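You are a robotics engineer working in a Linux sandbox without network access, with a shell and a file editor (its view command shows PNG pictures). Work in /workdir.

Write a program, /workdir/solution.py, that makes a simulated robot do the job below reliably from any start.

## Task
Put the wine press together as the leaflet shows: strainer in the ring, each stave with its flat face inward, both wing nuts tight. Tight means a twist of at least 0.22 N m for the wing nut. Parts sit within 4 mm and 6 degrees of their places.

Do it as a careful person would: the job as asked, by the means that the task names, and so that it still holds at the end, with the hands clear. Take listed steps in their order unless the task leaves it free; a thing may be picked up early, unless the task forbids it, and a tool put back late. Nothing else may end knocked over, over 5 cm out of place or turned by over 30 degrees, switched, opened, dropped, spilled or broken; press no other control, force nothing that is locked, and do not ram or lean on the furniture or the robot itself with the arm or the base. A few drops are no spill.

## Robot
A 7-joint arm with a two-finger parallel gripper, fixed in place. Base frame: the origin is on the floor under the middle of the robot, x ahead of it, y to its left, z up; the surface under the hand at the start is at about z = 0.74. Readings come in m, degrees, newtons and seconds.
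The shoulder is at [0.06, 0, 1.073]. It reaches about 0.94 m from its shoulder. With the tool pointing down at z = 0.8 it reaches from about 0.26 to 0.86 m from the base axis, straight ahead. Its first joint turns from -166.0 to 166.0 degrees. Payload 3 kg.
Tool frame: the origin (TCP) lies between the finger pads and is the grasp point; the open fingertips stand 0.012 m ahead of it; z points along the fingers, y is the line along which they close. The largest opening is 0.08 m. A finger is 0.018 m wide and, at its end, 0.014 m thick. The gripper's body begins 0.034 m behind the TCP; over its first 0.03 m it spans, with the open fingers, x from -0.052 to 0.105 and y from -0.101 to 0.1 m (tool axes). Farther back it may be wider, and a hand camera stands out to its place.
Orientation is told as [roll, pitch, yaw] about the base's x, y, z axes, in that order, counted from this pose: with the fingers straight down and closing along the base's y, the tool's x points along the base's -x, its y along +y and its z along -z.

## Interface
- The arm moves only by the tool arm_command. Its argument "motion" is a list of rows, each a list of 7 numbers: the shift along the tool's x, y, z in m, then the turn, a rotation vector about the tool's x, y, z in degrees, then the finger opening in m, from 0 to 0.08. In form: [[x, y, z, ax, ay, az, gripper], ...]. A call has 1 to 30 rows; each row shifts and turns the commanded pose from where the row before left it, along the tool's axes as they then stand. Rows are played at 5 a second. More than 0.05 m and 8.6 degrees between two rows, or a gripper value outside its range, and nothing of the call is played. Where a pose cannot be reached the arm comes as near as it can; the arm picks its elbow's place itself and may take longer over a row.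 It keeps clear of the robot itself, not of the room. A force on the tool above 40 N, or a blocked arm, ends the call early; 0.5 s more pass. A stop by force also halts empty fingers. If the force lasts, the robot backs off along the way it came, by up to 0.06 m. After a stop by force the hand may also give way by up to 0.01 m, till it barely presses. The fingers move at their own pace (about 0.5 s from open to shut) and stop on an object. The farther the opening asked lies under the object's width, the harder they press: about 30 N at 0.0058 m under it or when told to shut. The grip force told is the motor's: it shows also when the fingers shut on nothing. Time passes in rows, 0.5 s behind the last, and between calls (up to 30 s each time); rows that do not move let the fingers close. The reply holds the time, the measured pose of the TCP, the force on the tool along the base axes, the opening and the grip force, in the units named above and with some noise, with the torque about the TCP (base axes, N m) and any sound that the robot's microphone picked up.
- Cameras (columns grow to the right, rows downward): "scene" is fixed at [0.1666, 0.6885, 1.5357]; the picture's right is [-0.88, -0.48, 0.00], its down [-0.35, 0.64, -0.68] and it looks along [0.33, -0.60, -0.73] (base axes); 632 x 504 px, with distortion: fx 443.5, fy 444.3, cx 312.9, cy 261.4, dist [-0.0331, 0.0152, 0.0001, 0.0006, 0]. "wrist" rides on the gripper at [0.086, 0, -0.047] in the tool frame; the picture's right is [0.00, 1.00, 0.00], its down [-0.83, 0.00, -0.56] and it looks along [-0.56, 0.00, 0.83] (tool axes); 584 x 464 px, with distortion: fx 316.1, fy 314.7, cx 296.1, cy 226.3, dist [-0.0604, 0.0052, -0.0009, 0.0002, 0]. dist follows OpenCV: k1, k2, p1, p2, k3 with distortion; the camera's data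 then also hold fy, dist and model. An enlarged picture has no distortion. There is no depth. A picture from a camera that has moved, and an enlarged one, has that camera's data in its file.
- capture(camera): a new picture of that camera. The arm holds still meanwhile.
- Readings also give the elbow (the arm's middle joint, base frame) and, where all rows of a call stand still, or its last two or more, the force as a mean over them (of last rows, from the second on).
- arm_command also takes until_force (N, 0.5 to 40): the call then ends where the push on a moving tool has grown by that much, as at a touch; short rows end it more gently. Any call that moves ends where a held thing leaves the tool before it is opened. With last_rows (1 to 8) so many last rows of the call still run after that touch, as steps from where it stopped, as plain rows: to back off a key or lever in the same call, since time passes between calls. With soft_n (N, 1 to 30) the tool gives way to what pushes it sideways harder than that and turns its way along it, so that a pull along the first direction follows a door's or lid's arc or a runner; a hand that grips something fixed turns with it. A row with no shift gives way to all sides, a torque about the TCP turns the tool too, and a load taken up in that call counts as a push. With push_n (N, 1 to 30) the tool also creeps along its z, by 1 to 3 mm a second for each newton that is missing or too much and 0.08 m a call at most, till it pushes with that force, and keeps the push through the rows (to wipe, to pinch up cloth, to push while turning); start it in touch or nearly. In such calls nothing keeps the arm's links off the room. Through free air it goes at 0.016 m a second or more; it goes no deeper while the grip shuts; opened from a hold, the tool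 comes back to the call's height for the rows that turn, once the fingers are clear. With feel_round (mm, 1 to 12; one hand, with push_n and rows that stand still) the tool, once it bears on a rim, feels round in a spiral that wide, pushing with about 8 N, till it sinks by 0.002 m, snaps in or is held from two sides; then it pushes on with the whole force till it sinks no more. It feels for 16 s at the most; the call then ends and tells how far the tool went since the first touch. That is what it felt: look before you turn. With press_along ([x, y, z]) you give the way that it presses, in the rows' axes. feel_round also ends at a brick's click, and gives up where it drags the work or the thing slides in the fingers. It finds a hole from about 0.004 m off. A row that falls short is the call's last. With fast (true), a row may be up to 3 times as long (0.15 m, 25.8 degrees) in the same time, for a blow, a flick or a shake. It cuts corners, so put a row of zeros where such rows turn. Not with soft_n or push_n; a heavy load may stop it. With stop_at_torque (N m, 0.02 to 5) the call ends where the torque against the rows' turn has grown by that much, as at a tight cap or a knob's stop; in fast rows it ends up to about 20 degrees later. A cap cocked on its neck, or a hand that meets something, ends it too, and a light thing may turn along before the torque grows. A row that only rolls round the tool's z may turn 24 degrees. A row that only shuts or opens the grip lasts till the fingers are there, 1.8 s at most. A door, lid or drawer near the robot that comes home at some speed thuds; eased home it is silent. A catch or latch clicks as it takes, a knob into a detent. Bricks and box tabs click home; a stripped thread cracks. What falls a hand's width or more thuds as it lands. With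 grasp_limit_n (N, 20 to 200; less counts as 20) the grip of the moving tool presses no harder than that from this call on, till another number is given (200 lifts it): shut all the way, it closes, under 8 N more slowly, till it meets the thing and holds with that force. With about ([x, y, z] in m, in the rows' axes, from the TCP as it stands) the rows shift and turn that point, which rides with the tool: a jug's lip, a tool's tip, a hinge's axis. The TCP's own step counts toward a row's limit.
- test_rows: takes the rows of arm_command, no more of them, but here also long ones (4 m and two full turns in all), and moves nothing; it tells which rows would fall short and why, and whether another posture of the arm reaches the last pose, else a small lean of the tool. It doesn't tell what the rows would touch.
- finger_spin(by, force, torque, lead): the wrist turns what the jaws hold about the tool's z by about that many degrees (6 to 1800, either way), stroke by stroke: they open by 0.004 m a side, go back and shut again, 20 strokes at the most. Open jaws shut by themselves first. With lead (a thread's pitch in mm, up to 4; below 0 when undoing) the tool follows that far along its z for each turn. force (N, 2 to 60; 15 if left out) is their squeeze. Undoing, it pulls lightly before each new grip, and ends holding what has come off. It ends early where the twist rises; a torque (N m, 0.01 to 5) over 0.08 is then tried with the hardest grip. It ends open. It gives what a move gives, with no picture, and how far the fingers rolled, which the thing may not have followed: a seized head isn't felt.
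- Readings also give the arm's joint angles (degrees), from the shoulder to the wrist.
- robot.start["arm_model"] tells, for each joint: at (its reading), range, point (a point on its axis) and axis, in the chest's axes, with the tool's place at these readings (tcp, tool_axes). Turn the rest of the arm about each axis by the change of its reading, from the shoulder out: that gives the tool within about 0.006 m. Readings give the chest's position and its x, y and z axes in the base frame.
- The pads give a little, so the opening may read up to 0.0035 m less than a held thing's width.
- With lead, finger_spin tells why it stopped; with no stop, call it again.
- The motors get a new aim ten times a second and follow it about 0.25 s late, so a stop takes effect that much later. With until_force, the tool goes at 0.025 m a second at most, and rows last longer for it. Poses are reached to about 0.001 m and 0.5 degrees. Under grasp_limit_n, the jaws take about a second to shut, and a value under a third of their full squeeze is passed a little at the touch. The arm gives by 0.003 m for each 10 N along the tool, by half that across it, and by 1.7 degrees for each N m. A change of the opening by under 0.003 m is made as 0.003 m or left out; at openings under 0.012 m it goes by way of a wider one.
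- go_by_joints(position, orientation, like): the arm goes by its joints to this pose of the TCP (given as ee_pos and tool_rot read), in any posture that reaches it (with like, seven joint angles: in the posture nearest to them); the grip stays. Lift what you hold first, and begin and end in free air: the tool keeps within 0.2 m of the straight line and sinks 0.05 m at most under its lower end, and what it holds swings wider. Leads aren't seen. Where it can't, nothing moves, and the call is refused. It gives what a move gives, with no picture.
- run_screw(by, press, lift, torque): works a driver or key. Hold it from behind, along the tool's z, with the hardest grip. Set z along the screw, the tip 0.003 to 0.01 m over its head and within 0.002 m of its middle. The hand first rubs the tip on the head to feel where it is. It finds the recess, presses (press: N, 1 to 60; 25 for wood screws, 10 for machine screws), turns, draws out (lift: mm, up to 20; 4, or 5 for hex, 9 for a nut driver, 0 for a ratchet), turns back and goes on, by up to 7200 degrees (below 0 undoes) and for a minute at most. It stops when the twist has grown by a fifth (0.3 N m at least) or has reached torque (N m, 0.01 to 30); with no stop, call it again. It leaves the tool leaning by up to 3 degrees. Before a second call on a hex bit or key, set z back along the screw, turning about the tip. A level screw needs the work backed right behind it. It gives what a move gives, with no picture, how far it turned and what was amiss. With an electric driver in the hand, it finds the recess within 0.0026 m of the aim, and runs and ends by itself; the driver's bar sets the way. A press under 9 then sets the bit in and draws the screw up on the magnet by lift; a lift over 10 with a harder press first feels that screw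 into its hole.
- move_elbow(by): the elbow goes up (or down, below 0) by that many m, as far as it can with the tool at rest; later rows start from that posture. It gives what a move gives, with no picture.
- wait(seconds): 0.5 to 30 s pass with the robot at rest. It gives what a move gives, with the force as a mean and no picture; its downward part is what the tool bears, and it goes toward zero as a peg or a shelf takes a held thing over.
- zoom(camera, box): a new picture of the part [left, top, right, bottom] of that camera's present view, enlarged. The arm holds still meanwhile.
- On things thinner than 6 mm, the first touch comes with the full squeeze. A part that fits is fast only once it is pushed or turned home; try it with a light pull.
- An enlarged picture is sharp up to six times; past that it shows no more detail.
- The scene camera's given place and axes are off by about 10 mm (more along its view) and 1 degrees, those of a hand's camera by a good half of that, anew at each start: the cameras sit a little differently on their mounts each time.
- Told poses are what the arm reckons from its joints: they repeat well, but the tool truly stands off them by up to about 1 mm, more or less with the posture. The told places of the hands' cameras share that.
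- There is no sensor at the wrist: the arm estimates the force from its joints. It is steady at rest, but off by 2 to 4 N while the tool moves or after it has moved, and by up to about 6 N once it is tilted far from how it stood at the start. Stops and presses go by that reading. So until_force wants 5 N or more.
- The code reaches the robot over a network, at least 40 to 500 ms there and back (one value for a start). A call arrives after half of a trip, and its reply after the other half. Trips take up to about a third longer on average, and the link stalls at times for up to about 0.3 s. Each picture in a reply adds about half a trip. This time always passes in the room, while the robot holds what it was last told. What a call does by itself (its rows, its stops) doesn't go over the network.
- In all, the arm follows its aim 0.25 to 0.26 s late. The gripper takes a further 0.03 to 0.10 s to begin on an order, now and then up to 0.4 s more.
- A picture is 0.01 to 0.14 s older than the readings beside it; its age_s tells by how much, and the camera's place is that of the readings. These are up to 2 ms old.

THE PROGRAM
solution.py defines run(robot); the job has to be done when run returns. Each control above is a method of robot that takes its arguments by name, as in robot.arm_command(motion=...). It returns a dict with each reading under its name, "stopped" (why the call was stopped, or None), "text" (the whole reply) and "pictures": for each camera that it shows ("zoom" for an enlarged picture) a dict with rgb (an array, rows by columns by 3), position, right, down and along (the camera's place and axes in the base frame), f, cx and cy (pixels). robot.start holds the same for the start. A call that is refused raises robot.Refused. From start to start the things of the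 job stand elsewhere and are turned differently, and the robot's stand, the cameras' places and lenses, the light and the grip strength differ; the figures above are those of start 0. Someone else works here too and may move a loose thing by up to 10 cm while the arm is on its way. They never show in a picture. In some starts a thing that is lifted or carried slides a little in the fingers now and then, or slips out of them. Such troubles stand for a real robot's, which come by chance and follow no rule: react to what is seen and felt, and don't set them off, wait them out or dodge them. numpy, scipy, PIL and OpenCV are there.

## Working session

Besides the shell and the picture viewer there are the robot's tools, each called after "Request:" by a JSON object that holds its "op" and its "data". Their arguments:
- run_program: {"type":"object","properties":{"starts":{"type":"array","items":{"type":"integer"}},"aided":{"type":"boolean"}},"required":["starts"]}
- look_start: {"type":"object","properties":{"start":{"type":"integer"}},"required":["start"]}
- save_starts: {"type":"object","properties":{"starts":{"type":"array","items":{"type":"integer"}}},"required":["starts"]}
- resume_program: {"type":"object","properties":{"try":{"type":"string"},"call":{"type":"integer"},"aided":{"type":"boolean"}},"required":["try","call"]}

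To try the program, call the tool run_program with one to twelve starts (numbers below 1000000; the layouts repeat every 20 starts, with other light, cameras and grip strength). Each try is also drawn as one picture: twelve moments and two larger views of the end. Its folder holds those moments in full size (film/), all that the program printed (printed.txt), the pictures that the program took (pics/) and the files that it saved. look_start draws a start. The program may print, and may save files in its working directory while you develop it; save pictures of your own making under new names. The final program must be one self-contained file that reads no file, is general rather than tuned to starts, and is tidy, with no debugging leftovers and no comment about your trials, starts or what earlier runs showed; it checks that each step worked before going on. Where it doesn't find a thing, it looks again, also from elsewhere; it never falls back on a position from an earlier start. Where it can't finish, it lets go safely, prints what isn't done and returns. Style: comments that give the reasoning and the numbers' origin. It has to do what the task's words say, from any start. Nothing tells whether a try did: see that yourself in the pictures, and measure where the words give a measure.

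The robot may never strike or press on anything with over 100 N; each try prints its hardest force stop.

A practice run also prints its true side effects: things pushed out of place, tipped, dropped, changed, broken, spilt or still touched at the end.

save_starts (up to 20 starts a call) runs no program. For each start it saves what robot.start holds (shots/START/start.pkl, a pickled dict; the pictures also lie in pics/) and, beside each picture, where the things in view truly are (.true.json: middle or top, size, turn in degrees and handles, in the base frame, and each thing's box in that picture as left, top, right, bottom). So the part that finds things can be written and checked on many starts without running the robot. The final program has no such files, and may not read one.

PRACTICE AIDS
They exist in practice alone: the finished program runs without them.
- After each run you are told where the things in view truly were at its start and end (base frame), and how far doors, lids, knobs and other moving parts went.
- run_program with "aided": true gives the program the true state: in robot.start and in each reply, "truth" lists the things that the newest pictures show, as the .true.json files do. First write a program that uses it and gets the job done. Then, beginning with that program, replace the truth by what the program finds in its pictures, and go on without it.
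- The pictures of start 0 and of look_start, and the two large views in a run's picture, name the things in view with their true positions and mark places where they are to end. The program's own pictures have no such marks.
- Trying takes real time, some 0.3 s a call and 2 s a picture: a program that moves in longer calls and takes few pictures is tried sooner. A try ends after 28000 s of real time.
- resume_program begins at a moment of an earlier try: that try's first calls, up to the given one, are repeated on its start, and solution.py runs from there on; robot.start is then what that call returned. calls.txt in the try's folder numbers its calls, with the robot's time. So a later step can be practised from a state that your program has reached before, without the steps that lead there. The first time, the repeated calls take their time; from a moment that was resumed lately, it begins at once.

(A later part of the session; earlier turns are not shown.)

```bash
cd /workdir && ls && cat mk.sh && wc -l src/* dev/* && cat src/a_geometry.py
```

```text
__pycache__
dev
mk.sh
mont.py
pics
runs
shots
solution.py
src
start0
v
#!/bin/sh
cd /workdir; cat src/[a-y]_*.py "$@" > solution.py; python3 -m py_compile solution.py
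  327 src/a_geometry.py
  230 src/b_vision.py
  185 src/c_arm.py
  235 src/d_bench.py
   35 dev/base0.py
   22 dev/dbg.py
   16 dev/e1.py
   50 dev/e2.py
   52 dev/e2a.py
   54 dev/e3.py
   14 dev/e4.py
   58 dev/exp.py
   17 dev/layouts.py
   14 dev/lib.py
   15 dev/m1.py
   27 dev/m2.py
   45 dev/m3.py
   44 dev/m4.py
   80 dev/meas.py
   16 dev/t1.py
 1536 total
"""Assemble the wine press as its leaflet shows.

Order of the leaflet: ring into the pan, strainer into the ring, twice six staves,
hoop, crossbar, two wing nuts.

Every part is found by its colour and outline in a picture laid flat on the table, and
then measured by fitting a model of its edges to an enlarged wrist picture.  The same
fit tells how a part hangs in the fingers and whether it sits in its place afterwards.

Lengths are in metres and angles in degrees.  Poses are 4 x 4 matrices.  The sizes of the
parts were measured in enlarged pictures, those of the hand come from the robot's data.
"""
import copy
import functools
import itertools

import cv2
import numpy as np
from scipy.optimize import least_squares
from scipy.spatial.transform import Rotation

# ---------------------------------------------------------------------------- poses

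UP = np.array([0.0, 0.0, 1.0])


def shift(x=0.0, y=0.0, z=0.0):
    T = np.eye(4)
    T[:3, 3] = x, y, z
    return T


def turn(x=0.0, y=0.0, z=0.0):
    """Rotation by a rotation vector."""
    T = np.eye(4)
    T[:3, :3] = Rotation.from_rotvec([x, y, z], degrees=True).as_matrix()
    return T


def step(d):
    """Six numbers, a shift and a rotation vector, as a pose."""
    return shift(*d[:3]) @ turn(*d[3:6])


def as_step(T):
    return np.r_[T[:3, 3], Rotation.from_matrix(T[:3, :3]).as_rotvec(degrees=True)]


def inv(T):
    return np.linalg.inv(T)


def apply(T, points):
    return np.asarray(points) @ T[:3, :3].T + T[:3, 3]


def at(T):
    return T[:3, 3].copy()


def norm(v):
    return np.linalg.norm(v, axis=-1)


def bearing(v):
    return np.degrees(np.arctan2(v[1], v[0]))


def heading(angle):
    """The level unit vector of a bearing."""
    a = np.radians(angle)
    return np.stack([np.cos(a), np.sin(a), 0 * a], -1)


def yaw_of(T):
    return bearing(T[:3, 0])


def lean_of(T):
    return np.degrees(np.arccos(np.clip(T[2, 2], -1, 1)))


def wrap(angle, period=360.0):
    return (angle + period / 2) % period - period / 2


def level(position, yaw=0.0):
    return shift(*position) @ turn(z=yaw)


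def swung(T, point, angle):
    """A pose turned about the vertical through a point."""
    return level(point, angle) @ shift(*-point) @ T


def hand_down(position, yaw, pitch=0.0):
    """Tool pose with the fingers down.  The camera is on the side opposite to yaw; a
    positive pitch lifts it, and at 34 degrees it looks straight down."""
    return level(position, yaw) @ turn(y=pitch) @ turn(y=180)


# --------------------------------------------------------------------------- shapes

SKIN = 0.0002   # solids shrink by this in sight tests, so that they do not hide their own edges


def steps(a, b, spacing):
    return np.linspace(a, b, 2 + int(np.max(np.abs(b - a)) / spacing))


def line_points(a, b, spacing):
    n = max(2, int(norm(b - a) / spacing))
    share = (np.arange(n) + 1) / (n + 1)
    return np.c_[a + np.outer(share, b - a), np.tile((b - a) / norm(b - a), (n, 1))]


class Shape:
    """A profile drawn out along z.  edges says which of its edges show in pictures
    ("all", "top" or None); a shape that is not solid hides nothing."""

    def __init__(self, z0, z1, pose, edges, solid):
        self.z0, self.z1, self.edges, self.solid = z0, z1, edges, solid
        self.pose = np.eye(4) if pose is None else pose

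    def heights(self):
        return {"all": (self.z0, self.z1), "top": (self.z1,)}[self.edges]

    def between_ends(self, P, D):
        """The stretch of each ray P + t D, 0 < t < 1, between the shape's two ends."""
        ends = (np.array([[self.z0 + SKIN], [self.z1 - SKIN]]) - P[:, 2]) / (D[:, 2] + 1e-12)
        return np.maximum(ends.min(0), 0), np.minimum(ends.max(0), 1)

    def distance(self, P):
        """Signed distance of points; beside corners it errs on the small side."""
        side = self.profile_distance(P[..., :2])
        end = np.maximum(self.z0 - P[..., 2], P[..., 2] - self.z1)
        return np.hypot(np.maximum(side, 0), np.maximum(end, 0)) + np.minimum(np.maximum(side, end), 0)

    def surface(self, spacing):
        """Points all over the surface, in the axes of the part that the shape belongs to."""
        rim = self.rim(spacing)
        spans = [steps(lo, hi, spacing) for lo, hi in zip(rim.min(0), rim.max(0))]
        face = np.array(list(itertools.product(*spans)))
        face = face[self.profile_distance(face) < -0.001]
        layers = [(rim, z) for z in steps(self.z0, self.z1, spacing)] + [(face, self.z0), (face, self.z1)]
        return apply(self.pose, np.vstack([np.c_[xy, np.full(len(xy), z)] for xy, z in layers]))


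class Prism(Shape):
    """Corners run anticlockwise; a solid prism has to be convex."""

    def __init__(self, corners, z0, z1, pose=None, edges="all", solid=True):
        super().__init__(z0, z1, pose, edges, solid)
        self.corners = np.array(corners, float)
        sides = np.roll(self.corners, -1, 0) - self.corners
        self.normals = sides[:, ::-1] * [1, -1] / norm(sides)[:, None]
        self.offsets = (self.normals * self.corners).sum(1)

    def profile_distance(self, xy):
        return (xy @ self.normals.T - self.offsets).max(-1)

    def rim(self, spacing):
        return np.vstack([steps(a, b, spacing)[1:] for a, b in zip(self.corners, np.roll(self.corners, -1, 0))])

    def blocks(self, P, D):
        first, last = self.between_ends(P, D)
        rate = D[:, :2] @ self.normals.T + 1e-12
        cross = (self.offsets - SKIN - P[:, :2] @ self.normals.T) / rate
        return (np.maximum(first, np.where(rate < 0, cross, 0).max(1))
                < np.minimum(last, np.where(rate > 0, cross, 1).min(1)))

    def outline(self, eye, spacing):
        lines = []
        for a, b in zip(self.corners, np.roll(self.corners, -1, 0)):
            lines += [(np.r_[a, z], np.r_[b, z]) for z in self.heights()]
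            if self.edges == "all":
                lines.append((np.r_[a, self.z0], np.r_[a, self.z1]))
        return np.vstack([line_points(a, b, spacing) for a, b in lines])


class Tube(Shape):
    def __init__(self, inner, outer, z0, z1, pose=None, edges="all", solid=True):
        super().__init__(z0, z1, pose, edges, solid)
        self.inner, self.outer = inner, outer

    def profile_distance(self, xy):
        r = norm(xy)
        return np.maximum(r - self.outer, self.inner - r) if self.inner else r - self.outer

    def rim(self, spacing):
        angles = np.linspace(0, 360, max(8, int(2 * np.pi * self.outer / spacing)), endpoint=False)
        return self.outer * heading(angles)[:, :2]

    def blocks(self, P, D):
        first, last = self.between_ends(P, D)
        speed = (D[:, :2] ** 2).sum(1) + 1e-12
        nearest = np.clip(-(P[:, :2] * D[:, :2]).sum(1) / speed, first, last)
        r_first, r_near, r_last = (norm(P[:, :2] + t[:, None] * D[:, :2]) for t in (first, nearest, last))
        return (first < last) & (r_near < self.outer - SKIN) & (np.maximum(r_first, r_last) > self.inner + SKIN)

    def outline(self, eye, spacing):
        rows = []
        for r, z in itertools.product([r for r in (self.inner, self.outer) if r], self.heights()):
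            a = np.linspace(0, 2 * np.pi, max(12, int(2 * np.pi * r / spacing)), endpoint=False)
            rows.append(np.c_[r * np.cos(a), r * np.sin(a), z + 0 * a, -np.sin(a), np.cos(a), 0 * a])
        if self.edges == "all" and norm(eye[:2]) > 1.5 * self.outer:
            for side in (-1, 1):   # the two lines where the sight grazes the mantle
                a = np.arctan2(eye[1], eye[0]) + side * np.arccos(self.outer / norm(eye[:2]))
                xy = self.outer * np.array([np.cos(a), np.sin(a)])
                rows.append(line_points(np.r_[xy, self.z0], np.r_[xy, self.z1], spacing))
        return np.vstack(rows)


def box(x0, x1, y0, y1, z0, z1, **options):
    return Prism([(x0, y0), (x1, y0), (x1, y1), (x0, y1)], z0, z1, **options)


def place(shapes, pose):
    """A body: a list of (shape, the shape's pose)."""
    return [(shape, pose @ shape.pose) for shape in shapes]


def moved(body, T):
    return [(shape, T @ pose) for shape, pose in body]


def surface(shapes, spacing=0.007):
    """The spacing is under the width of the thinnest things that stand about: studs and handle."""
    return np.vstack([shape.surface(spacing) for shape in shapes if shape.solid])


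def hidden(points, eye, body):
    out = np.zeros(len(points), bool)
    for shape, pose in body:
        if shape.solid:
            back = inv(pose)
            P = apply(back, points)
            out |= shape.blocks(P, apply(back, eye) - P)
    return out


def distance(points, body):
    return np.min([shape.distance(apply(inv(pose), points)) for shape, pose in body if shape.solid], axis=0)


# ---------------------------------------------------------------------------- parts
# A part's origin is the middle of its underside, with z up as it sits in the press.

SIDEWAYS = turn(x=90)   # for profiles drawn in x and z

# Pan: x runs through the posts, and the spout is at -y.
PAN_FLOOR, PAN_RIM, POST_X, POST_SHOULDER, STUD_TOP = 0.045, 0.058, 0.104, 0.172, 0.196
SPOUT = (0.0, -0.092, 0.045)
PAN = [Tube(0.076, 0.082, 0.036, PAN_RIM, edges="top"), Tube(0, 0.08, 0.0, PAN_FLOOR, edges=None),
       box(-0.006, 0.006, -0.107, -0.08, 0.025, 0.05, edges=None)]
for half in (turn(), turn(z=180)):
    PAN += [box(0.078, 0.117, -0.0125, 0.0125, 0.036, 0.0485, pose=half, edges="top"),
            Tube(0, 0.007, 0.047, POST_SHOULDER, pose=half @ shift(POST_X)),
            Tube(0, 0.004, POST_SHOULDER - 0.001, STUD_TOP - 0.001, pose=half @ shift(POST_X), edges=None),
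            Tube(0, 0.003, POST_SHOULDER, STUD_TOP, pose=half @ shift(POST_X), edges="top")]
    PAN += [box(0.06, 0.1, -0.008, 0.008, 0, 0.036, pose=half @ turn(z=a), edges=None) for a in (45, 135)]

# Ring: twelve slots, the first on x.  Of bright metal only the top face shows, since the
# sides mirror the table.
RING_IN, RING_OUT, RING_HEIGHT, SLOT_RADIUS, SLOT_FLOOR = 0.0473, 0.068, 0.02, 0.057, 0.004
SLOTS = [turn(z=30 * k) @ shift(SLOT_RADIUS, 0, SLOT_FLOOR) for k in range(12)]
RING = [Tube(RING_IN, RING_OUT, 0, RING_HEIGHT, edges="top")]
RING += [box(-0.00516, 0.00516, -0.01216, 0.01216, 0, RING_HEIGHT - SLOT_FLOOR, pose=slot, edges="top", solid=False)
         for slot in SLOTS]

KNOB_TOP = 0.032
STRAINER = [Tube(0, 0.0463, 0, 0.004, edges="top"), Tube(0, 0.0045, 0.003, 0.019, edges=None),
            Tube(0, 0.009, 0.018, KNOB_TOP, edges="top")]

# Stave: the flat face is at -x; the other face is stepped back at both ends.
STAVE_LENGTH, TENON, HOOP_STEP = 0.105, 0.016, 0.0904
STAVE = [box(-0.005, 0.005, -0.0119, 0.0119, 0, STAVE_LENGTH, edges=None),
         box(0, 0.008, -0.0119, 0.0119, TENON, HOOP_STEP, edges=None),
         Prism([(-0.005, 0), (0.005, 0), (0.005, TENON), (0.008, TENON), (0.008, HOOP_STEP), (0.005, HOOP_STEP),
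                (0.005, STAVE_LENGTH), (-0.005, STAVE_LENGTH)], -0.0119, 0.0119, pose=SIDEWAYS, solid=False)]

RACK_TOP = 0.0217
RACK_HOLES = [shift(0.052 * (i - 1), 0.056 * (j - 1.5), 0.006) for i in range(3) for j in range(4)]
RACK = [box(-0.072, 0.072, -0.1092, 0.1092, 0, RACK_TOP)]
RACK += [box(-0.0055, 0.0055, -0.0125, 0.0125, 0, RACK_TOP - 0.006, pose=hole, edges="top", solid=False)
         for hole in RACK_HOLES]

HOOP_IN, HOOP_OUT, HOOP_HEIGHT = 0.0633, 0.0684, 0.018
HOOP = [Tube(HOOP_IN, HOOP_OUT, 0, HOOP_HEIGHT)]

# Crossbar with its pressing plate, spindle and handle; the bar and the handle run along x.
BAR_BOTTOM, BAR_TOP, HANDLE_HEIGHT = 0.032, 0.046, 0.118
ALONG_HANDLE = shift(z=HANDLE_HEIGHT) @ turn(y=90)
CROSSBAR = [box(-0.118, 0.118, -0.015, 0.015, BAR_BOTTOM, BAR_TOP), Tube(0, 0.049, 0, 0.011, edges="top"),
            Tube(0, 0.012, 0.01, 0.058, edges=None), Tube(0, 0.006, 0.05, 0.11, edges=None),
            Tube(0, 0.01, 0.106, 0.126, edges="top"), Tube(0, 0.004, -0.05, 0.05, pose=ALONG_HANDLE, edges=None),
            Tube(0, 0.007, 0.047, 0.065, pose=ALONG_HANDLE), Tube(0, 0.007, -0.065, -0.047, pose=ALONG_HANDLE)]
CROSSBAR += [Tube(0, 0.0048, 0, BAR_TOP, pose=shift(x), edges="top", solid=False) for x in (-POST_X, POST_X)]

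# Wing nut: the wings lie in x and z.  Their outer edges are parallel, which makes a grip.
HUB_RADIUS, HUB_HEIGHT, WING_REACH, WING_MIDDLE, WING_HALF = 0.0096, 0.012, 0.0228, 0.018, 0.0022
WING = [(0.008, 0.002), (0.0139, 0.004), (0.0229, 0.0142), (0.0227, 0.0216), (0.019, 0.0249), (0.012, 0.0219),
        (0.008, 0.012)]
NUT = [Tube(0.004, HUB_RADIUS, 0, HUB_HEIGHT)]
NUT += [Prism(WING, -WING_HALF, WING_HALF, pose=half @ SIDEWAYS) for half in (turn(), turn(z=180))]


FINGERTIP = 0.012   # ahead of the TCP


def hand_shapes(opening):
    """The hand in tool axes: fingers, body, the housing at -x, the camera, the wrist."""
    shapes = []
    for half in (turn(), turn(z=180)):
        shapes += [box(-0.009, 0.009, opening / 2, opening / 2 + 0.014, -0.008, FINGERTIP, pose=half),
                   box(-0.011, 0.011, opening / 2 + 0.006, opening / 2 + 0.028, -0.036, -0.007, pose=half)]
    return shapes + [box(-0.0175, 0.0175, -0.101, 0.101, -0.055, -0.034),
                     box(-0.028, 0.028, -0.101, 0.101, -0.105, -0.055),
                     box(-0.052, -0.02, -0.025, 0.025, -0.1, -0.045),
                     box(0.07, 0.105, -0.02, 0.02, -0.07, -0.034), box(0.02, 0.08, -0.008, 0.008, -0.09, -0.055),
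                     Tube(0, 0.05, -0.26, -0.1)]


@functools.cache
def hand_points(opening):
    shapes = hand_shapes(opening)
    return np.vstack([surface(shapes[:-1]), surface(shapes[-1:], 0.015)])
```

```bash
cd /workdir && cat src/b_vision.py
```

```text
# --------------------------------------------------------------------------- vision

class Picture:
    """A picture with its camera's pose.  correction is what the calibration found wrong
    with the told camera: a step in its own axes and a factor on the focal length."""

    def __init__(self, data, correction=None):
        u, _, v = np.linalg.svd(np.column_stack([data["right"], data["down"], data["along"]]))
        self.told = shift(*data["position"])
        self.told[:3, :3] = u @ v
        self.told_focal = np.array([data["f"], data.get("fy", data["f"])])
        self.centre = np.array([data["cx"], data["cy"]])
        self.dist = data.get("dist")
        self.size = np.array(data["rgb"].shape[1::-1])
        # Logarithms make steps of colour independent of the exposure; 16 keeps the grain
        # of dark places down.
        self.log = np.log(cv2.GaussianBlur(data["rgb"].astype(np.float32), (0, 0), 0.7) + 16)
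        self.screen = []   # the hand, where it stands before the lens
        self.correct(np.zeros(7) if correction is None else correction)

    def correct(self, correction):
        self.pose = self.told @ step(correction)
        self.eye = at(self.pose)
        self.focal = self.told_focal * (1 + correction[6])

    def project(self, points):
        X = (np.asarray(points) - self.eye) @ self.pose[:3, :3]
        x = X[..., :2] / np.maximum(X[..., 2:], 1e-3)
        if self.dist is not None:
            k1, k2, p1, p2, _ = self.dist
            u, v = x[..., :1], x[..., 1:]
            r = np.minimum(u * u + v * v, 2.0)   # the polynomial is void outside the picture
            x = x * (1 + k1 * r + k2 * r * r) + np.concatenate(
                [2 * p1 * u * v + p2 * (r + 2 * u * u), p1 * (r + 2 * v * v) + 2 * p2 * u * v], -1).clip(-0.01, 0.01)
        return x * self.focal + self.centre

    def inside(self, pixels, margin=2):
        return np.all((pixels > margin) & (pixels < self.size - 1 - margin), axis=-1)

    def sample(self, pixels):
        grid = np.clip(pixels, -10, 5000).astype(np.float32)
        return cv2.remap(self.log, grid[..., 0], grid[..., 1], cv2.INTER_LINEAR, borderMode=cv2.BORDER_REPLICATE)

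    def pixel_size(self, point):
        return norm(point - self.eye) / self.focal[0]


def chroma(log):
    """Red over green and green over blue."""
    return np.stack([log[..., 0] - log[..., 1], log[..., 1] - log[..., 2]], -1)


def material(name, tint):
    """How much a chroma, counted from the table's, is that of a material (0 to 1).  The red
    paint lies near (0.7, -0.1), oak and the rack near (0.1, 0.35), steel near (-0.17, -0.05)."""
    red, yellow = tint[..., 0], tint[..., 1]
    if name == "red":
        return np.clip((red - yellow - 0.15) / 0.2, 0, 1)
    if name == "wood":
        return np.clip((yellow - 0.1) / 0.12, 0, 1) * np.clip((0.5 - red) / 0.15, 0, 1)
    return np.clip((-red - 0.04) / 0.07, 0, 1) * np.clip((0.16 - yellow) / 0.08, 0, 1)


def flat_view(picture, centre, reach, cell):
    """The chroma on a level square round centre, where it is seen, and the cells' places."""
    span = np.arange(-int(reach / cell), int(reach / cell) + 1) * cell
    points = np.stack([*np.meshgrid(span, span), np.zeros((len(span),) * 2)], -1) + centre
    pixels = picture.project(points)
    seen = picture.inside(pixels)
    if picture.screen:
        seen[seen] = ~hidden(points[seen], picture.eye, picture.screen)
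    return chroma(picture.sample(pixels)), seen, points


class Stencil:
    """What a thing looks like from above: its material inside its section at some height, and
    none in a band round that.  period is the turn after which the section repeats, and within
    the radius blind it may look like anything."""

    def __init__(self, body, height, colour, period, blind=0.0):
        self.height, self.colour = height, colour
        size = max(norm(apply(pose @ inv(shape.pose), shape.surface(0.01))[:, :2]).max() for shape, pose in body)
        self.cell = min(0.003, size / 16)
        self.reach = size + 5 * self.cell
        self.yaws = np.arange(0, period, np.degrees(2.5 * self.cell / size)) if period else [0.0]
        span = np.arange(-int(self.reach / self.cell), int(self.reach / self.cell) + 1) * self.cell
        grid = np.stack([*np.meshgrid(span, span), np.full((len(span),) * 2, height)], -1)
        self.kernels = []
        for yaw in self.yaws:
            d = np.where(norm(grid[..., :2]) < blind, np.inf, distance(grid, moved(body, turn(z=yaw)))) / self.cell
            inner, band = d < 0, (d > 2) & (d < 5)
            self.kernels.append((inner / inner.sum() - band / band.sum()).astype(np.float32))

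    def matches(self, picture, table_chroma, centre, radius, count=3):
        """The best (score, pose) within radius of a point of the table; 1 is a perfect score."""
        colours, seen, points = flat_view(picture, centre + UP * self.height, radius + self.reach, self.cell)
        # What is out of sight speaks neither for nor against a match.
        found = np.where(seen, material(self.colour, colours - table_chroma), 0.3).astype(np.float32)
        scores = np.array([cv2.filter2D(found, -1, kernel) for kernel in self.kernels])
        best, which = scores.max(0), scores.argmax(0)
        best[norm(points[..., :2] - centre[:2]) > radius] = -1
        out = []
        for _ in range(count):
            index = np.unravel_index(best.argmax(), best.shape)
            out.append((float(best[index]), level([*points[index][:2], centre[2]], self.yaws[which[index]])))
            best[norm(points - points[index]) < 0.7 * self.reach] = -1
        return out


class Edges:
    """The edges of a body that a picture should show: points, and their normals in the picture."""

    def __init__(self, picture, body, others=()):
        self.picture = picture
        spacing = 7 * picture.pixel_size(at(body[0][1]))
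        rows = []
        for shape, pose in body:
            if shape.edges:
                local = shape.outline(apply(inv(pose), picture.eye), spacing)
                rows.append(np.c_[apply(pose, local[:, :3]), local[:, 3:] @ pose[:3, :3].T])
        points, tangents = np.hsplit(np.vstack(rows), 2)
        pixels = picture.project(points)
        along = picture.project(points + 1e-4 * tangents) - pixels
        # An edge that points at the camera shows too little of itself.
        keep = picture.inside(pixels, 4) & (norm(along) > 0.25e-4 / picture.pixel_size(points))
        keep[keep] = ~hidden(points[keep], picture.eye, [*body, *others, *picture.screen])
        self.points, self.pixels = points[keep], pixels[keep]
        self.along = along[keep] / norm(along[keep])[:, None]
        self.normals = self.along[:, ::-1] * [1, -1]

    def strengths(self, reach):
        """Offsets along the normals, in half pixels, and the step of colour at each."""
        offsets = np.arange(-2 * int(reach) - 3, 2 * int(reach) + 4) / 2
        across = self.pixels[:, None] + offsets[:, None] * self.normals[:, None]
        colours = sum(self.picture.sample(across + k * self.along[:, None]) for k in (-2, 0, 2)) / 3
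        change = colours[:, 2:] - colours[:, :-2]
        # Shadows change all channels alike, so a change of chroma counts extra.
        return offsets[1:-1], np.hypot(norm(change), 2 * norm(chroma(change)))

    def nearest(self, reach):
        """The offset of the clearest step near each point, and whether there is one."""
        offsets, g = self.strengths(reach)
        peak = (g[:, 1:-1] >= g[:, :-2]) & (g[:, 1:-1] >= g[:, 2:])
        i = np.argmax(np.sqrt(g[:, 1:-1]) * peak * np.exp(-0.5 * (offsets[1:-1] / reach) ** 2), 1) + 1
        k = np.arange(len(g))
        before, top, after = g[k, i - 1], g[k, i], g[k, i + 1]
        fine = np.clip((before - after) / (before - 2 * top + after - 1e-9), -1, 1) / 4
        return offsets[i] + fine, peak[k, i - 1] & (top > FAINTEST_EDGE)

    def slopes(self, frame, spread):
        """How far the points move along their normals for a hundredth of each spread, per spread."""
        columns = []
        for d in np.diag(spread)[spread > 0]:
            there = self.picture.project(apply(frame @ step(d / 100) @ inv(frame), self.points))
            columns.append(100 * ((there - self.pixels) * self.normals).sum(1))
        return np.column_stack(columns)


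FAINTEST_EDGE = 0.04   # change of log colour per pixel; the grain of the wood stays under it


def agreement(picture, body, others=()):
    """The share of a body's visible edges that the picture shows within 0.35 mm or a pixel."""
    edges = Edges(picture, body, others)
    if len(edges.points) < 12:
        return 0.0
    limit = max(1.0, 0.00035 / picture.pixel_size(edges.points[0]))
    offsets, found = edges.nearest(2.5 * limit)
    return float(np.mean(found & (np.abs(offsets) < limit)))


def best_guess(edges, slopes, width):
    """Try a cloud of motions, narrowed round the best again and again, and return the one that
    lays most points on steps of colour."""
    reach = min(60.0, 2 * width * np.percentile(norm(slopes), 90) + 3)
    offsets, g = edges.strengths(reach)
    g = (g / (g + 2 * FAINTEST_EDGE)).astype(np.float32)
    random = np.random.default_rng(0)
    dof, rows = slopes.shape[1], np.arange(len(g))
    parents = np.zeros((1, dof))
    while True:
        blur = 0.2 * width * np.median(norm(slopes))
        cloud = parents[random.integers(len(parents), size=1200)] + width * random.normal(size=(1200, dof))
        cloud = np.vstack([parents, cloud])
        wide = cv2.dilate(g, np.ones((1, 2 * int(blur) + 1)))
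        wide = cv2.GaussianBlur(wide, (0, 1), max(blur, 0.5), sigmaY=0.01)
        index = np.clip(np.rint(2 * (cloud @ slopes.T - offsets[0])), 0, len(offsets) - 1).astype(int)
        score = wide[rows, index].mean(1) - 0.002 * (cloud ** 2).sum(1)
        parents = cloud[np.argsort(-score)[:20]]
        if blur < 0.4:
            return parents[0]
        width *= 0.4


def fit(pictures, body, frame, spread, others=()):
    """The motion that lays a body's edges on the pictures, and the agreement then.

    spread says how far the body may be off: a shift and a turn in the axes of frame, with
    zeros for what is known."""
    spread = np.array(spread, float)
    total = np.zeros(np.count_nonzero(spread))

    def motion():
        d = np.zeros(6)
        d[spread > 0] = total * spread[spread > 0]
        return frame @ step(d) @ inv(frame)

    for width in (1.0, 0.3):
        edges = Edges(pictures[0], moved(body, motion()), others)
        if len(edges.points) < 12:
            return np.eye(4), 0.0
        total = total + best_guess(edges, edges.slopes(frame, spread), width)
    for reach in (3.0, 2.0, 1.5):
        slopes, offsets = [], []
        for picture in pictures:
            edges = Edges(picture, moved(body, motion()), others)
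            if len(edges.points):
                offset, found = edges.nearest(reach)
                slopes.append(edges.slopes(frame, spread)[found])
                offsets.append(offset[found])
        if not slopes:
            return np.eye(4), 0.0
        slopes, offsets, change = np.vstack(slopes), np.concatenate(offsets), np.zeros(len(total))
        for _ in range(5):   # least squares that gives little weight to far points
            weighted = slopes.T / (1 + (3 * (offsets - slopes @ change) / reach) ** 2)
            change = np.linalg.solve(weighted @ slopes + 2 * np.eye(len(total)), weighted @ offsets - 2 * total)
        total = total + change
    return motion(), float(np.mean([agreement(p, moved(body, motion()), others) for p in pictures]))
```

```bash
cd /workdir && cat src/c_arm.py
```

```text
# ------------------------------------------------------------------------------ arm

class Trouble(Exception):
    """A step did not work out."""


ROW_SHIFT, ROW_TURN = 0.045, 8.0   # a little under what a row may do
SHOULDER = np.array([0.06, 0.0, 1.073])
WRIST, WRIST_OFFSET = 0.207, 0.088   # of the last joint: behind the TCP, and off the forearm's end
STRETCH = 0.215, 0.714   # from the shoulder to the forearm's end, with the elbow folded and straight
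LANDING = 0.003   # the arm ignores the last millimetre of an aim, unless a longer row leads there


def between(A, B, share):
    T = A @ turn(*(share * as_step(inv(A) @ B)[3:]))
    T[:3, 3] = at(A) + share * (at(B) - at(A))
    return T


def line(A, B, pace=ROW_SHIFT):
    """Poses from A to B, one for each row."""
    d = as_step(inv(A) @ B)
    n = int(np.ceil(max(norm(d[:3]) / pace, norm(d[3:]) / ROW_TURN, 1)))
    return [between(A, B, (i + 1) / n) for i in range(n)]


def polar(T):
    """Bearing, radius and height of a tool pose from the shoulder, then its yaw and its lean as
    counted from that bearing.  The last joint allows yaws from -119 to 209 degrees."""
    way = bearing(at(T) - SHOULDER)
    T = turn(z=-way) @ shift(*-SHOULDER) @ T @ turn(y=180)
    axis = np.cross(UP, T[:3, 2])
    lean = axis / (norm(axis) + 1e-12) * lean_of(T)
    return np.r_[way, T[0, 3], T[2, 3], wrap(yaw_of(turn(*-lean) @ T) - 45) + 45, lean[:2]]


def from_polar(p):
    return level(SHOULDER, p[0]) @ shift(p[1], 0, p[2]) @ turn(p[4], p[5]) @ turn(z=p[3]) @ turn(y=180)


def arc(A, B):
    """Poses from A to B round the robot's base, which is the way the joints like to go."""
    a, b = polar(A), polar(B)
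    for n in itertools.count(1):
        poses = [from_polar(a + (b - a) * i / n) for i in range(n + 1)]
        if all(len(line(*pair)) == 1 for pair in zip(poses, poses[1:])):
            return poses[1:]


def stretch(tool):
    d = apply(tool, [0, 0, -WRIST]) - SHOULDER
    return np.hypot(norm(np.cross(d, tool[:3, 2])) - WRIST_OFFSET, d @ tool[:3, 2])


def strain(tool):
    """A cost for coming near the ends of the arm's range; it is infinite beyond them."""
    slack = min((stretch(tool) - STRETCH[0]) / 0.06, (STRETCH[1] - stretch(tool)) / 0.03,
                (165 - abs(polar(tool)[3] - 45)) / 25)
    return 10 * max(0, 1 - slack) ** 2 if slack > 0 else np.inf


def turning(A, B):
    """About how many degrees the tool turns on the way from A to B."""
    return norm((polar(A) - polar(B))[3:])


def raised(tool, height):
    """The pose at another height, drawn toward the shoulder where the arm would not reach it."""
    tool = shift(z=height - tool[2, 3]) @ tool
    while stretch(tool) > STRETCH[1]:
        tool = shift(*-0.002 * heading(polar(tool)[0])) @ tool
    return tool


class Arm:
    """Moves the tool by poses of the base frame, and takes wrist pictures."""

    def __init__(self, robot):
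        self.robot = robot
        self.bias = np.zeros(3)          # from the told tool to the frame of the wrist pictures
        self.correction = np.zeros(7)
        self.opening = 0.08
        self.note(robot.start)
        self.aim = self.pose             # the commanded pose, which the rows count from
        self.mount = inv(self.pose) @ Picture(robot.start["pictures"]["wrist"]).told
        self.lens = Picture(robot.start["pictures"]["wrist"])

    def note(self, reply):
        self.reply = reply
        self.pose = shift(*(np.array(reply["ee_pos"]) + self.bias))
        self.pose[:3, :3] = Rotation.from_euler("xyz", reply["tool_rot"], degrees=True).as_matrix()
        self.pose = self.pose @ turn(y=180)
        self.width = reply["gripper_width"]
        self.force = np.array(reply["contact_force"])

    def rows(self, poses):
        return [[*map(float, as_step(inv(A) @ B)), float(self.opening)] for A, B in zip([self.aim, *poses], poses)]

    def play(self, poses, **options):
        """Go through the poses; False if the call was stopped on the way."""
        for first in range(0, len(poses), 30):
            part = poses[first:first + 30]
            self.note(self.robot.arm_command(motion=self.rows(part), **options))
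            miss = as_step(inv(part[-1]) @ self.pose)
            if self.reply["stopped"] or norm(miss[:3]) > 0.008 or norm(miss[3:]) > 3:
                self.aim = self.pose
                return False
            self.aim = part[-1]
        return True

    def reaches(self, poses):
        few = poses[::-1][::1 + len(poses) // 30][::-1]
        try:
            return "would fall short" not in self.robot.test_rows(motion=self.rows(few))
        except self.robot.Refused:
            return False

    def follow(self, poses):
        """Go through free air."""
        poses = [self.aim, *poses]
        last = norm(at(poses[-1]) - at(poses[-2]))
        if last > 2 * LANDING:
            poses.insert(-1, between(poses[-2], poses[-1], 1 - LANDING / last))
        if not self.play(poses[1:]):
            raise Trouble(f"the arm did not get to its aim ({self.reply['stopped'] or 'out of reach'})")
        # Rounding in the rows adds up, and a load makes the arm sag; half of what is seen
        # of both is taken into the aim, the other half being noise.
        self.aim = between(self.aim, self.pose, 0.5)

    def go(self, *poses, pace=ROW_SHIFT):
        self.follow([p for A, B in zip([self.aim, *poses], poses) for p in line(A, B, pace)])

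    def feel(self, pose, force=6.0):
        """Go slowly toward a pose; True if the tool met something on the way.  The force reading
        wanders by a few newtons, so a touch counts only if it comes again at once."""
        for _ in range(6):
            start = at(self.aim)
            if self.play(line(self.aim, pose, LANDING), until_force=force):
                return False
            if norm(at(self.pose) - start) < 0.0012:
                break
        return True

    def grip(self, opening):
        self.opening = opening
        self.play([self.aim])
        self.rest()

    def rest(self):
        """Let the arm settle: a picture may be older than the readings by a seventh of a second."""
        self.play([self.aim, self.aim])

    def mind_elbow(self):
        """The elbow wanders sideways in time, and down toward the things on the table."""
        elbow, wrist = np.array(self.reply["elbow"]) - SHOULDER, apply(self.pose, [0, 0, -WRIST]) - SHOULDER
        if abs(elbow @ heading(bearing(wrist) + 90)) > 0.1:
            self.note(self.robot.move_elbow(by=0.2))
            self.aim = self.pose

    def eye_pose(self, pose):
        return pose @ self.mount @ step(self.correction)

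    def view(self, target, yaw, pitch, distance):
        """The tool pose that has a point in the middle of the picture."""
        eye = self.eye_pose(hand_down([0, 0, 0], yaw, pitch))
        return hand_down(target - apply(eye, [0, 0, distance]), yaw, pitch)

    def picture(self, points=None):
        """A wrist picture, enlarged so that it just shows the points."""
        if points is None:
            data = self.robot.capture(camera="wrist")["pictures"]["wrist"]
        else:
            self.lens.told = self.pose @ self.mount
            self.lens.correct(self.correction)
            pixels, size = self.lens.project(points).clip(0, self.lens.size), self.lens.size
            # Past six times an enlargement shows no more detail.
            half = size / 2 * np.clip((np.ptp(pixels, axis=0) / size).max(), 1 / 6, 0.98)
            middle = np.clip((pixels.min(0) + pixels.max(0)) / 2, half, size - half)
            data = self.robot.zoom(camera="wrist", box=[int(v) for v in (*(middle - half), *(middle + half))])
            data = data["pictures"]["zoom"]
        picture = Picture(data, self.correction)
        picture.screen = place(hand_shapes(self.width)[:4], self.pose)
        return picture
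```

```bash
cd /workdir && cat src/d_bench.py dev/dbg.py dev/e4.py
```

```text
# ------------------------------------------------------------- what is on the table

class Part:
    """A thing and where it is believed to be.  rests are the ways in which it can lie on the
    table, each with the height of the section that shows best from above."""

    def __init__(self, name, shapes, colour, period, rests, blind=0.0):
        self.name, self.shapes, self.period = name, shapes, period
        self.points = surface(shapes)
        self.middle = (self.points.min(0) + self.points.max(0)) / 2
        self.size = norm(self.points - self.middle).max()
        self.rests = [(rest, Stencil(place(shapes, rest), height, colour, period, blind)) for rest, height in rests]
        self.pose = None
        self.carrier = None   # the part that it sits in

    def body(self):
        return place(self.shapes, self.pose)

    def centre(self):
        return apply(self.pose, self.middle)


def copies(part, count):
    return [copy.copy(part) for _ in range(count)]


STANDING = np.eye(4)
# A nut lies on its hub with the wings in the air, or tipped till they touch the table.
NUT_RESTS = [(shift(-0.012, 0, HUB_RADIUS) @ turn(y=90) @ turn(z=90), HUB_RADIUS), (STANDING, 0.0115)]
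STAVE_RESTS = [(shift(z=z) @ turn(x=roll) @ turn(y=90) @ shift(z=-STAVE_LENGTH / 2), z)
               for roll, z in ((0, 0.008), (180, 0.005), (90, 0.0119), (-90, 0.0119))]

ROUGH = [0.004, 0.004, 0.0007, 0, 0, 4]   # how far a stencil's match may be off
NEAR = [0.0015, 0.0015, 0.0007, 0, 0, 1.5]   # the same for a thing that has been measured before
SURE = 0.45   # agreement; a true fit gives 0.6 to 0.9, and a model laid on bare table 0.1 to 0.25


class Bench:
    """Finds and measures the things on the table, and keeps the hand clear of them."""

    def __init__(self, arm):
        self.arm = arm
        self.table = 0.74   # as the task tells it; the calibration measures it
        self.tint = None
        self.pan = Part("pan", PAN, "red", 360, [(STANDING, PAN_FLOOR - 0.001)], blind=RING_OUT)
        self.ring = Part("ring", RING, "steel", 0, [(STANDING, RING_HEIGHT - 0.001)])
        self.strainer = Part("strainer", STRAINER, "steel", 0, [(STANDING, 0.003)])
        self.rack = Part("rack", RACK, "wood", 180, [(STANDING, RACK_TOP - 0.001)])
        self.hoop = Part("hoop", HOOP, "red", 0, [(STANDING, HOOP_HEIGHT / 2)])
        self.crossbar = Part("crossbar", CROSSBAR, "red", 180, [(STANDING, BAR_TOP - 0.001)], blind=0.02)
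        self.nuts = copies(Part("wing nut", NUT, "steel", 360, NUT_RESTS), 2)
        self.staves = copies(Part("stave", STAVE, "wood", 360, STAVE_RESTS), 12)
        self.loose = [self.pan, self.ring, self.strainer, self.rack, self.hoop, self.crossbar, *self.nuts]
        self.held, self.grasp = None, None   # the part in the fingers, and its pose in the tool

    # -- clearance

    def known(self, *but):
        return [part for part in self.loose + self.staves if part.pose is not None and part not in but]

    def family(self, part):
        """A part and all that sits in it."""
        return [part] + [other for other in self.known() if other.carrier is part]

    def room(self, points, *but):
        """The least distance from points to the known things, up to 3 cm."""
        least = 0.03
        for part in self.known(self.held, *but):
            near = points[norm(points - part.centre()) < part.size + least]
            if len(near):
                least = min(least, distance(near, part.body()).min())
        return least

    def hand_room(self, tool, opening, *but):
        points = apply(tool, hand_points(opening))
        return self.room(points, *but) if points[:, 2].min() > self.table + 0.001 else -1.0

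    def is_free(self, tool):
        """Whether the hand and its load may pass here at speed."""
        points = hand_points(self.arm.opening if self.held is None else 0.02)
        if self.held is not None:
            points = np.vstack([points, apply(self.grasp, self.held.points)])
        points = apply(tool, points)
        return points[:, 2].min() > self.table + 0.02 and self.room(points) > 0.02

    def route(self, start, goal):
        """Up, round the base and down again, no higher than the things ask for."""
        height = max(start[2, 3], goal[2, 3])
        while True:
            way = [raised(start, height)]
            way += [raised(pose, height) for pose in arc(way[0], raised(goal, height))]
            if height > 1.2 or all(self.is_free(between(A, B, share))
                                   for A, B in zip(way, way[1:]) for share in (0.1, 0.6)):
                # A row of rest at each corner keeps the lagging arm from cutting it.
                return line(start, way[0]) + way[:1] + [p for pair in zip(way, way[1:]) for p in line(*pair)] \
                    + way[-1:] + line(way[-1], goal)
            height += 0.025

    def travel(self, goal):
        self.arm.follow(self.route(self.arm.aim, goal))

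    def choose(self, options, opening, *but, margin=0.002):
        """The best of some (cost, tool poses, ...) whose poses are all in reach and clear.

        Costs count like degrees of lean."""
        ratings = {}

        def rating(tool):
            key = (tool.round(4) + 0.0).tobytes()
            if key not in ratings:
                ratings[key] = strain(tool)
                if ratings[key] < np.inf:
                    room = self.hand_room(tool, opening, *but)
                    ratings[key] += 15 * max(0, 1 - room / 0.012) if room > margin else np.inf
            return ratings[key]

        totals = [cost + 0.03 * turning(self.arm.aim, poses[0]) + sum(map(rating, poses))
                  for cost, poses, *_ in options]
        for i in np.argsort(totals)[:25]:
            stops = [self.arm.aim, *options[i][1]]
            if totals[i] < np.inf and self.arm.reaches([p for pair in zip(stops, stops[1:]) for p in arc(*pair)]):
                return options[i]
        raise Trouble("no pose of the hand is both in reach and clear")

    # -- looking

    def look_at(self, point, distance, turned=0):
        """Bring the camera over a point; turned asks for a view from another side."""
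        wanted = polar(self.arm.aim)[3] + turned
        options = [(0.5 * abs(pitch - 34) + 150 * further + 0.2 * bool(turned) * abs(wrap(yaw - wanted)),
                    [self.arm.view(point, bearing(point - SHOULDER) + yaw, pitch, distance + further)])
                   for yaw in range(-90, 181, 45) for pitch in (34, 20, 5) for further in (0, 0.06, 0.12)]
        self.travel(self.choose([o for o in options if self.is_free(o[1][0])], self.arm.opening)[1][0])
        self.arm.mind_elbow()
        self.arm.rest()

    def picture_of(self, parts, margin=0.008):
        points = np.vstack([apply(part.pose, part.points[::3]) for part in parts])
        return self.arm.picture(np.vstack([points + margin * d for d in (*np.eye(3), *-np.eye(3))]))

    def measure(self, parts, spread, picture=None, frame=None):
        """Fit parts, as one body, to a picture; they are moved only if it bears them out."""
        picture = picture or self.picture_of(parts, 0.005 + 2 * max(spread[:3]))
        frame = level(parts[0].centre()) if frame is None else frame
        spread = np.array(spread) * [1, 1, 1, 1, 1, any(part.shapes not in (HOOP, STRAINER) for part in parts)]
        motion, share = fit([picture], [item for part in parts for item in part.body()], frame, spread,
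                            [item for part in self.known(*parts) for item in part.body()])
        if share > SURE:
            for part in {member for part in parts for member in self.family(part)}:
                part.pose = motion @ part.pose
        return share

    def guesses(self, part, picture, centre, radius):
        """(score, pose) for what looks like a part in a picture and is not another known one."""
        twins = [other.centre() for other in self.known(part) if other.shapes is part.shapes]
        found = [(score, spot @ rest) for rest, stencil in part.rests
                 for score, spot in stencil.matches(picture, self.tint, centre, radius) if score > 0.25]
        return sorted([(score, pose) for score, pose in found
                       if all(norm(apply(pose, part.middle) - twin) > 0.012 for twin in twins)],
                      key=lambda guess: -guess[0])

    def put(self, part, pose):
        """Believe a part to be elsewhere, with all that sits in it."""
        for member in self.family(part)[1:]:
            member.pose = pose @ inv(part.pose) @ member.pose
        part.pose = pose

    def identify(self, part, pose):
        """Look closely where a part seems to be; True if it is there."""
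        spot = np.r_[apply(pose, part.middle)[:2], self.table]
        self.put(part, pose)
        self.look_at(part.centre(), 0.17 + 1.1 * part.size)
        picture = self.picture_of([part], 0.03)
        trials = []
        for _, guess in self.guesses(part, picture, spot, 0.03):
            # The stencils do not tell the ring's slots, nor a stave's ends, nor the pan's spout.
            for yaw in {"ring": (0, 10, 20), "stave": (0, 180), "pan": (0, 180)}.get(part.name, (0,)):
                self.put(part, swung(guess, apply(guess, part.middle), yaw))
                lying = part.shapes is NUT and lean_of(guess) > 45
                frame = level(part.centre(), yaw_of(part.pose))
                spread = np.add(ROUGH, [0, 0, 0, 5 * lying, 10 * lying, 0])
                trials.append((self.measure([part], spread, picture, frame), part.pose))
        share, pose = max(trials, key=lambda trial: trial[0], default=(0, pose))
        self.put(part, pose)
        return share > SURE

    def overview(self, point):
        """A wide picture from half a metre over a point of the table."""
        self.look_at(point, 0.5)
        return self.arm.picture()

    def find(self, part):
        """Measure a part: where it was, else round there, else anywhere on the table."""
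        if part.pose is not None and self.identify(part, part.pose):
            return
        spots = sorted(self.spots, key=lambda spot: 0 if part.pose is None else norm(spot - part.centre()))
        for spot in spots:
            for _, pose in self.guesses(part, self.overview(spot), spot, 0.42)[:3]:
                if self.identify(part, pose):
                    return
        raise Trouble(f"the {part.name} is nowhere to be seen")

    def survey(self):
        """Look over the table, out to both sides from where the arm starts, and note where the
        parts seem to be."""
        start = polar(self.arm.aim)[0]
        self.arm.go(raised(self.arm.aim, 1.15))
        self.spots, views = [], []
        waiting = [0]
        while waiting:
            turned = waiting.pop()
            spot = np.r_[(SHOULDER + 0.52 * heading(start + turned))[:2], self.table]
            picture = self.overview(spot)
            self.spots.append(spot)
            views.append((picture, spot))
            colours, seen, points = flat_view(picture, spot, 0.5, 0.01)
            if self.tint is None:
                self.tint = np.median(colours[seen & (norm(points - spot) < 0.2)], 0)
            bare = seen & (norm(colours - self.tint) < 0.08)
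            for side in (np.sign(turned),) if turned else (-1, 1):
                ahead = SHOULDER + 0.55 * heading(start + turned + 40 * side)
                if abs(start + turned + 40 * side) < 140 and bare[norm((points - ahead)[..., :2]) < 0.15].mean() > 0.2:
                    waiting.append(turned + 40 * side)
        for part in self.loose:
            found = [guess for picture, spot in views for guess in self.guesses(part, picture, spot, 0.42)[:1]]
            part.pose = max(found, key=lambda guess: guess[0], default=(0, None))[1]
        self.fill_rack()

    def fill_rack(self):
        if self.rack.pose is None:
            self.find(self.rack)
        for stave, hole in zip(self.staves, RACK_HOLES):
            stave.pose, stave.carrier = self.rack.pose @ hole, self.rack


# ---- development only
import pickle, time
np.set_printoptions(precision=4,suppress=True,linewidth=200)
SHOTS=[]
def rgb(pic): return np.clip(np.exp(pic.log)-16,0,255).astype(np.uint8)[:,:,::-1].copy()
def draw(pic,body,others=(),im=None,col=None):
    im=rgb(pic) if im is None else im
    if not body: return im
    e=Edges(pic,body,others)
    if len(e.points)==0: return im
    limit=max(1.0,0.00035/pic.pixel_size(e.points[0]));o,f=e.nearest(2.5*limit)
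    for u,ok in zip(e.pixels,f&(abs(o)<limit)): cv2.circle(im,tuple((u*16).astype(int)),18,col or ((0,255,0) if ok else (255,0,255)),-1,cv2.LINE_AA,4)
    return im
def snap(name,pic,body=(),others=()):
    cv2.imwrite(f'{len(SHOTS):03d}_{name}.jpg',draw(pic,body,others));SHOTS.append(name)
def say(a,*t):
    l=a.reply;e=as_step(inv(a.aim)@a.pose)
    print(*t,'| t',l['time'],'p',at(a.pose),'e',(e[:3]*1e3).round(1),e[3:].round(1),'F',l['contact_force'],'T',l['ft_torque'],'w',l['gripper_width'],(l['stopped'] or '')[:60])
def P(T): return f'[{at(T).round(4)} yaw {yaw_of(T):.1f} lean {lean_of(T):.1f}]'
def around(p,r): return np.asarray(p)+r*np.vstack([np.eye(3),-np.eye(3)])
def run(robot):
    a=Arm(robot); b=Bench(a); t=time.time(); b.survey(); print('survey',time.time()-t,b.tint,len(b.spots))
    for p in b.loose: print(p.name,None if p.pose is None else P(p.pose))
    S=[]
    c=b.ring.centre()
    for yaw,pitch,d in ((0,34,.26),(-80,0,.22),(90,-15,.22),(170,10,.24),(45,45,.3)):
        T=a.view(c,bearing(c-SHOULDER)+yaw,pitch,d)
        if strain(T)<np.inf and b.is_free(T):
            b.travel(T);a.rest();say(a,'view',yaw,a.reply['joint angles']);S.append((a.pose,b.picture_of([b.ring],.025)))
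        else: print('skip',yaw)
    pickle.dump([(T,p.__dict__) for T,p in S],open('cal.pkl','wb'))
    for p in b.loose:
        if p.pose is not None:
            b.look_at(p.centre(),.17+1.1*p.size); pic=b.picture_of([p],.03); say(a,p.name,a.reply['joint angles'])
```

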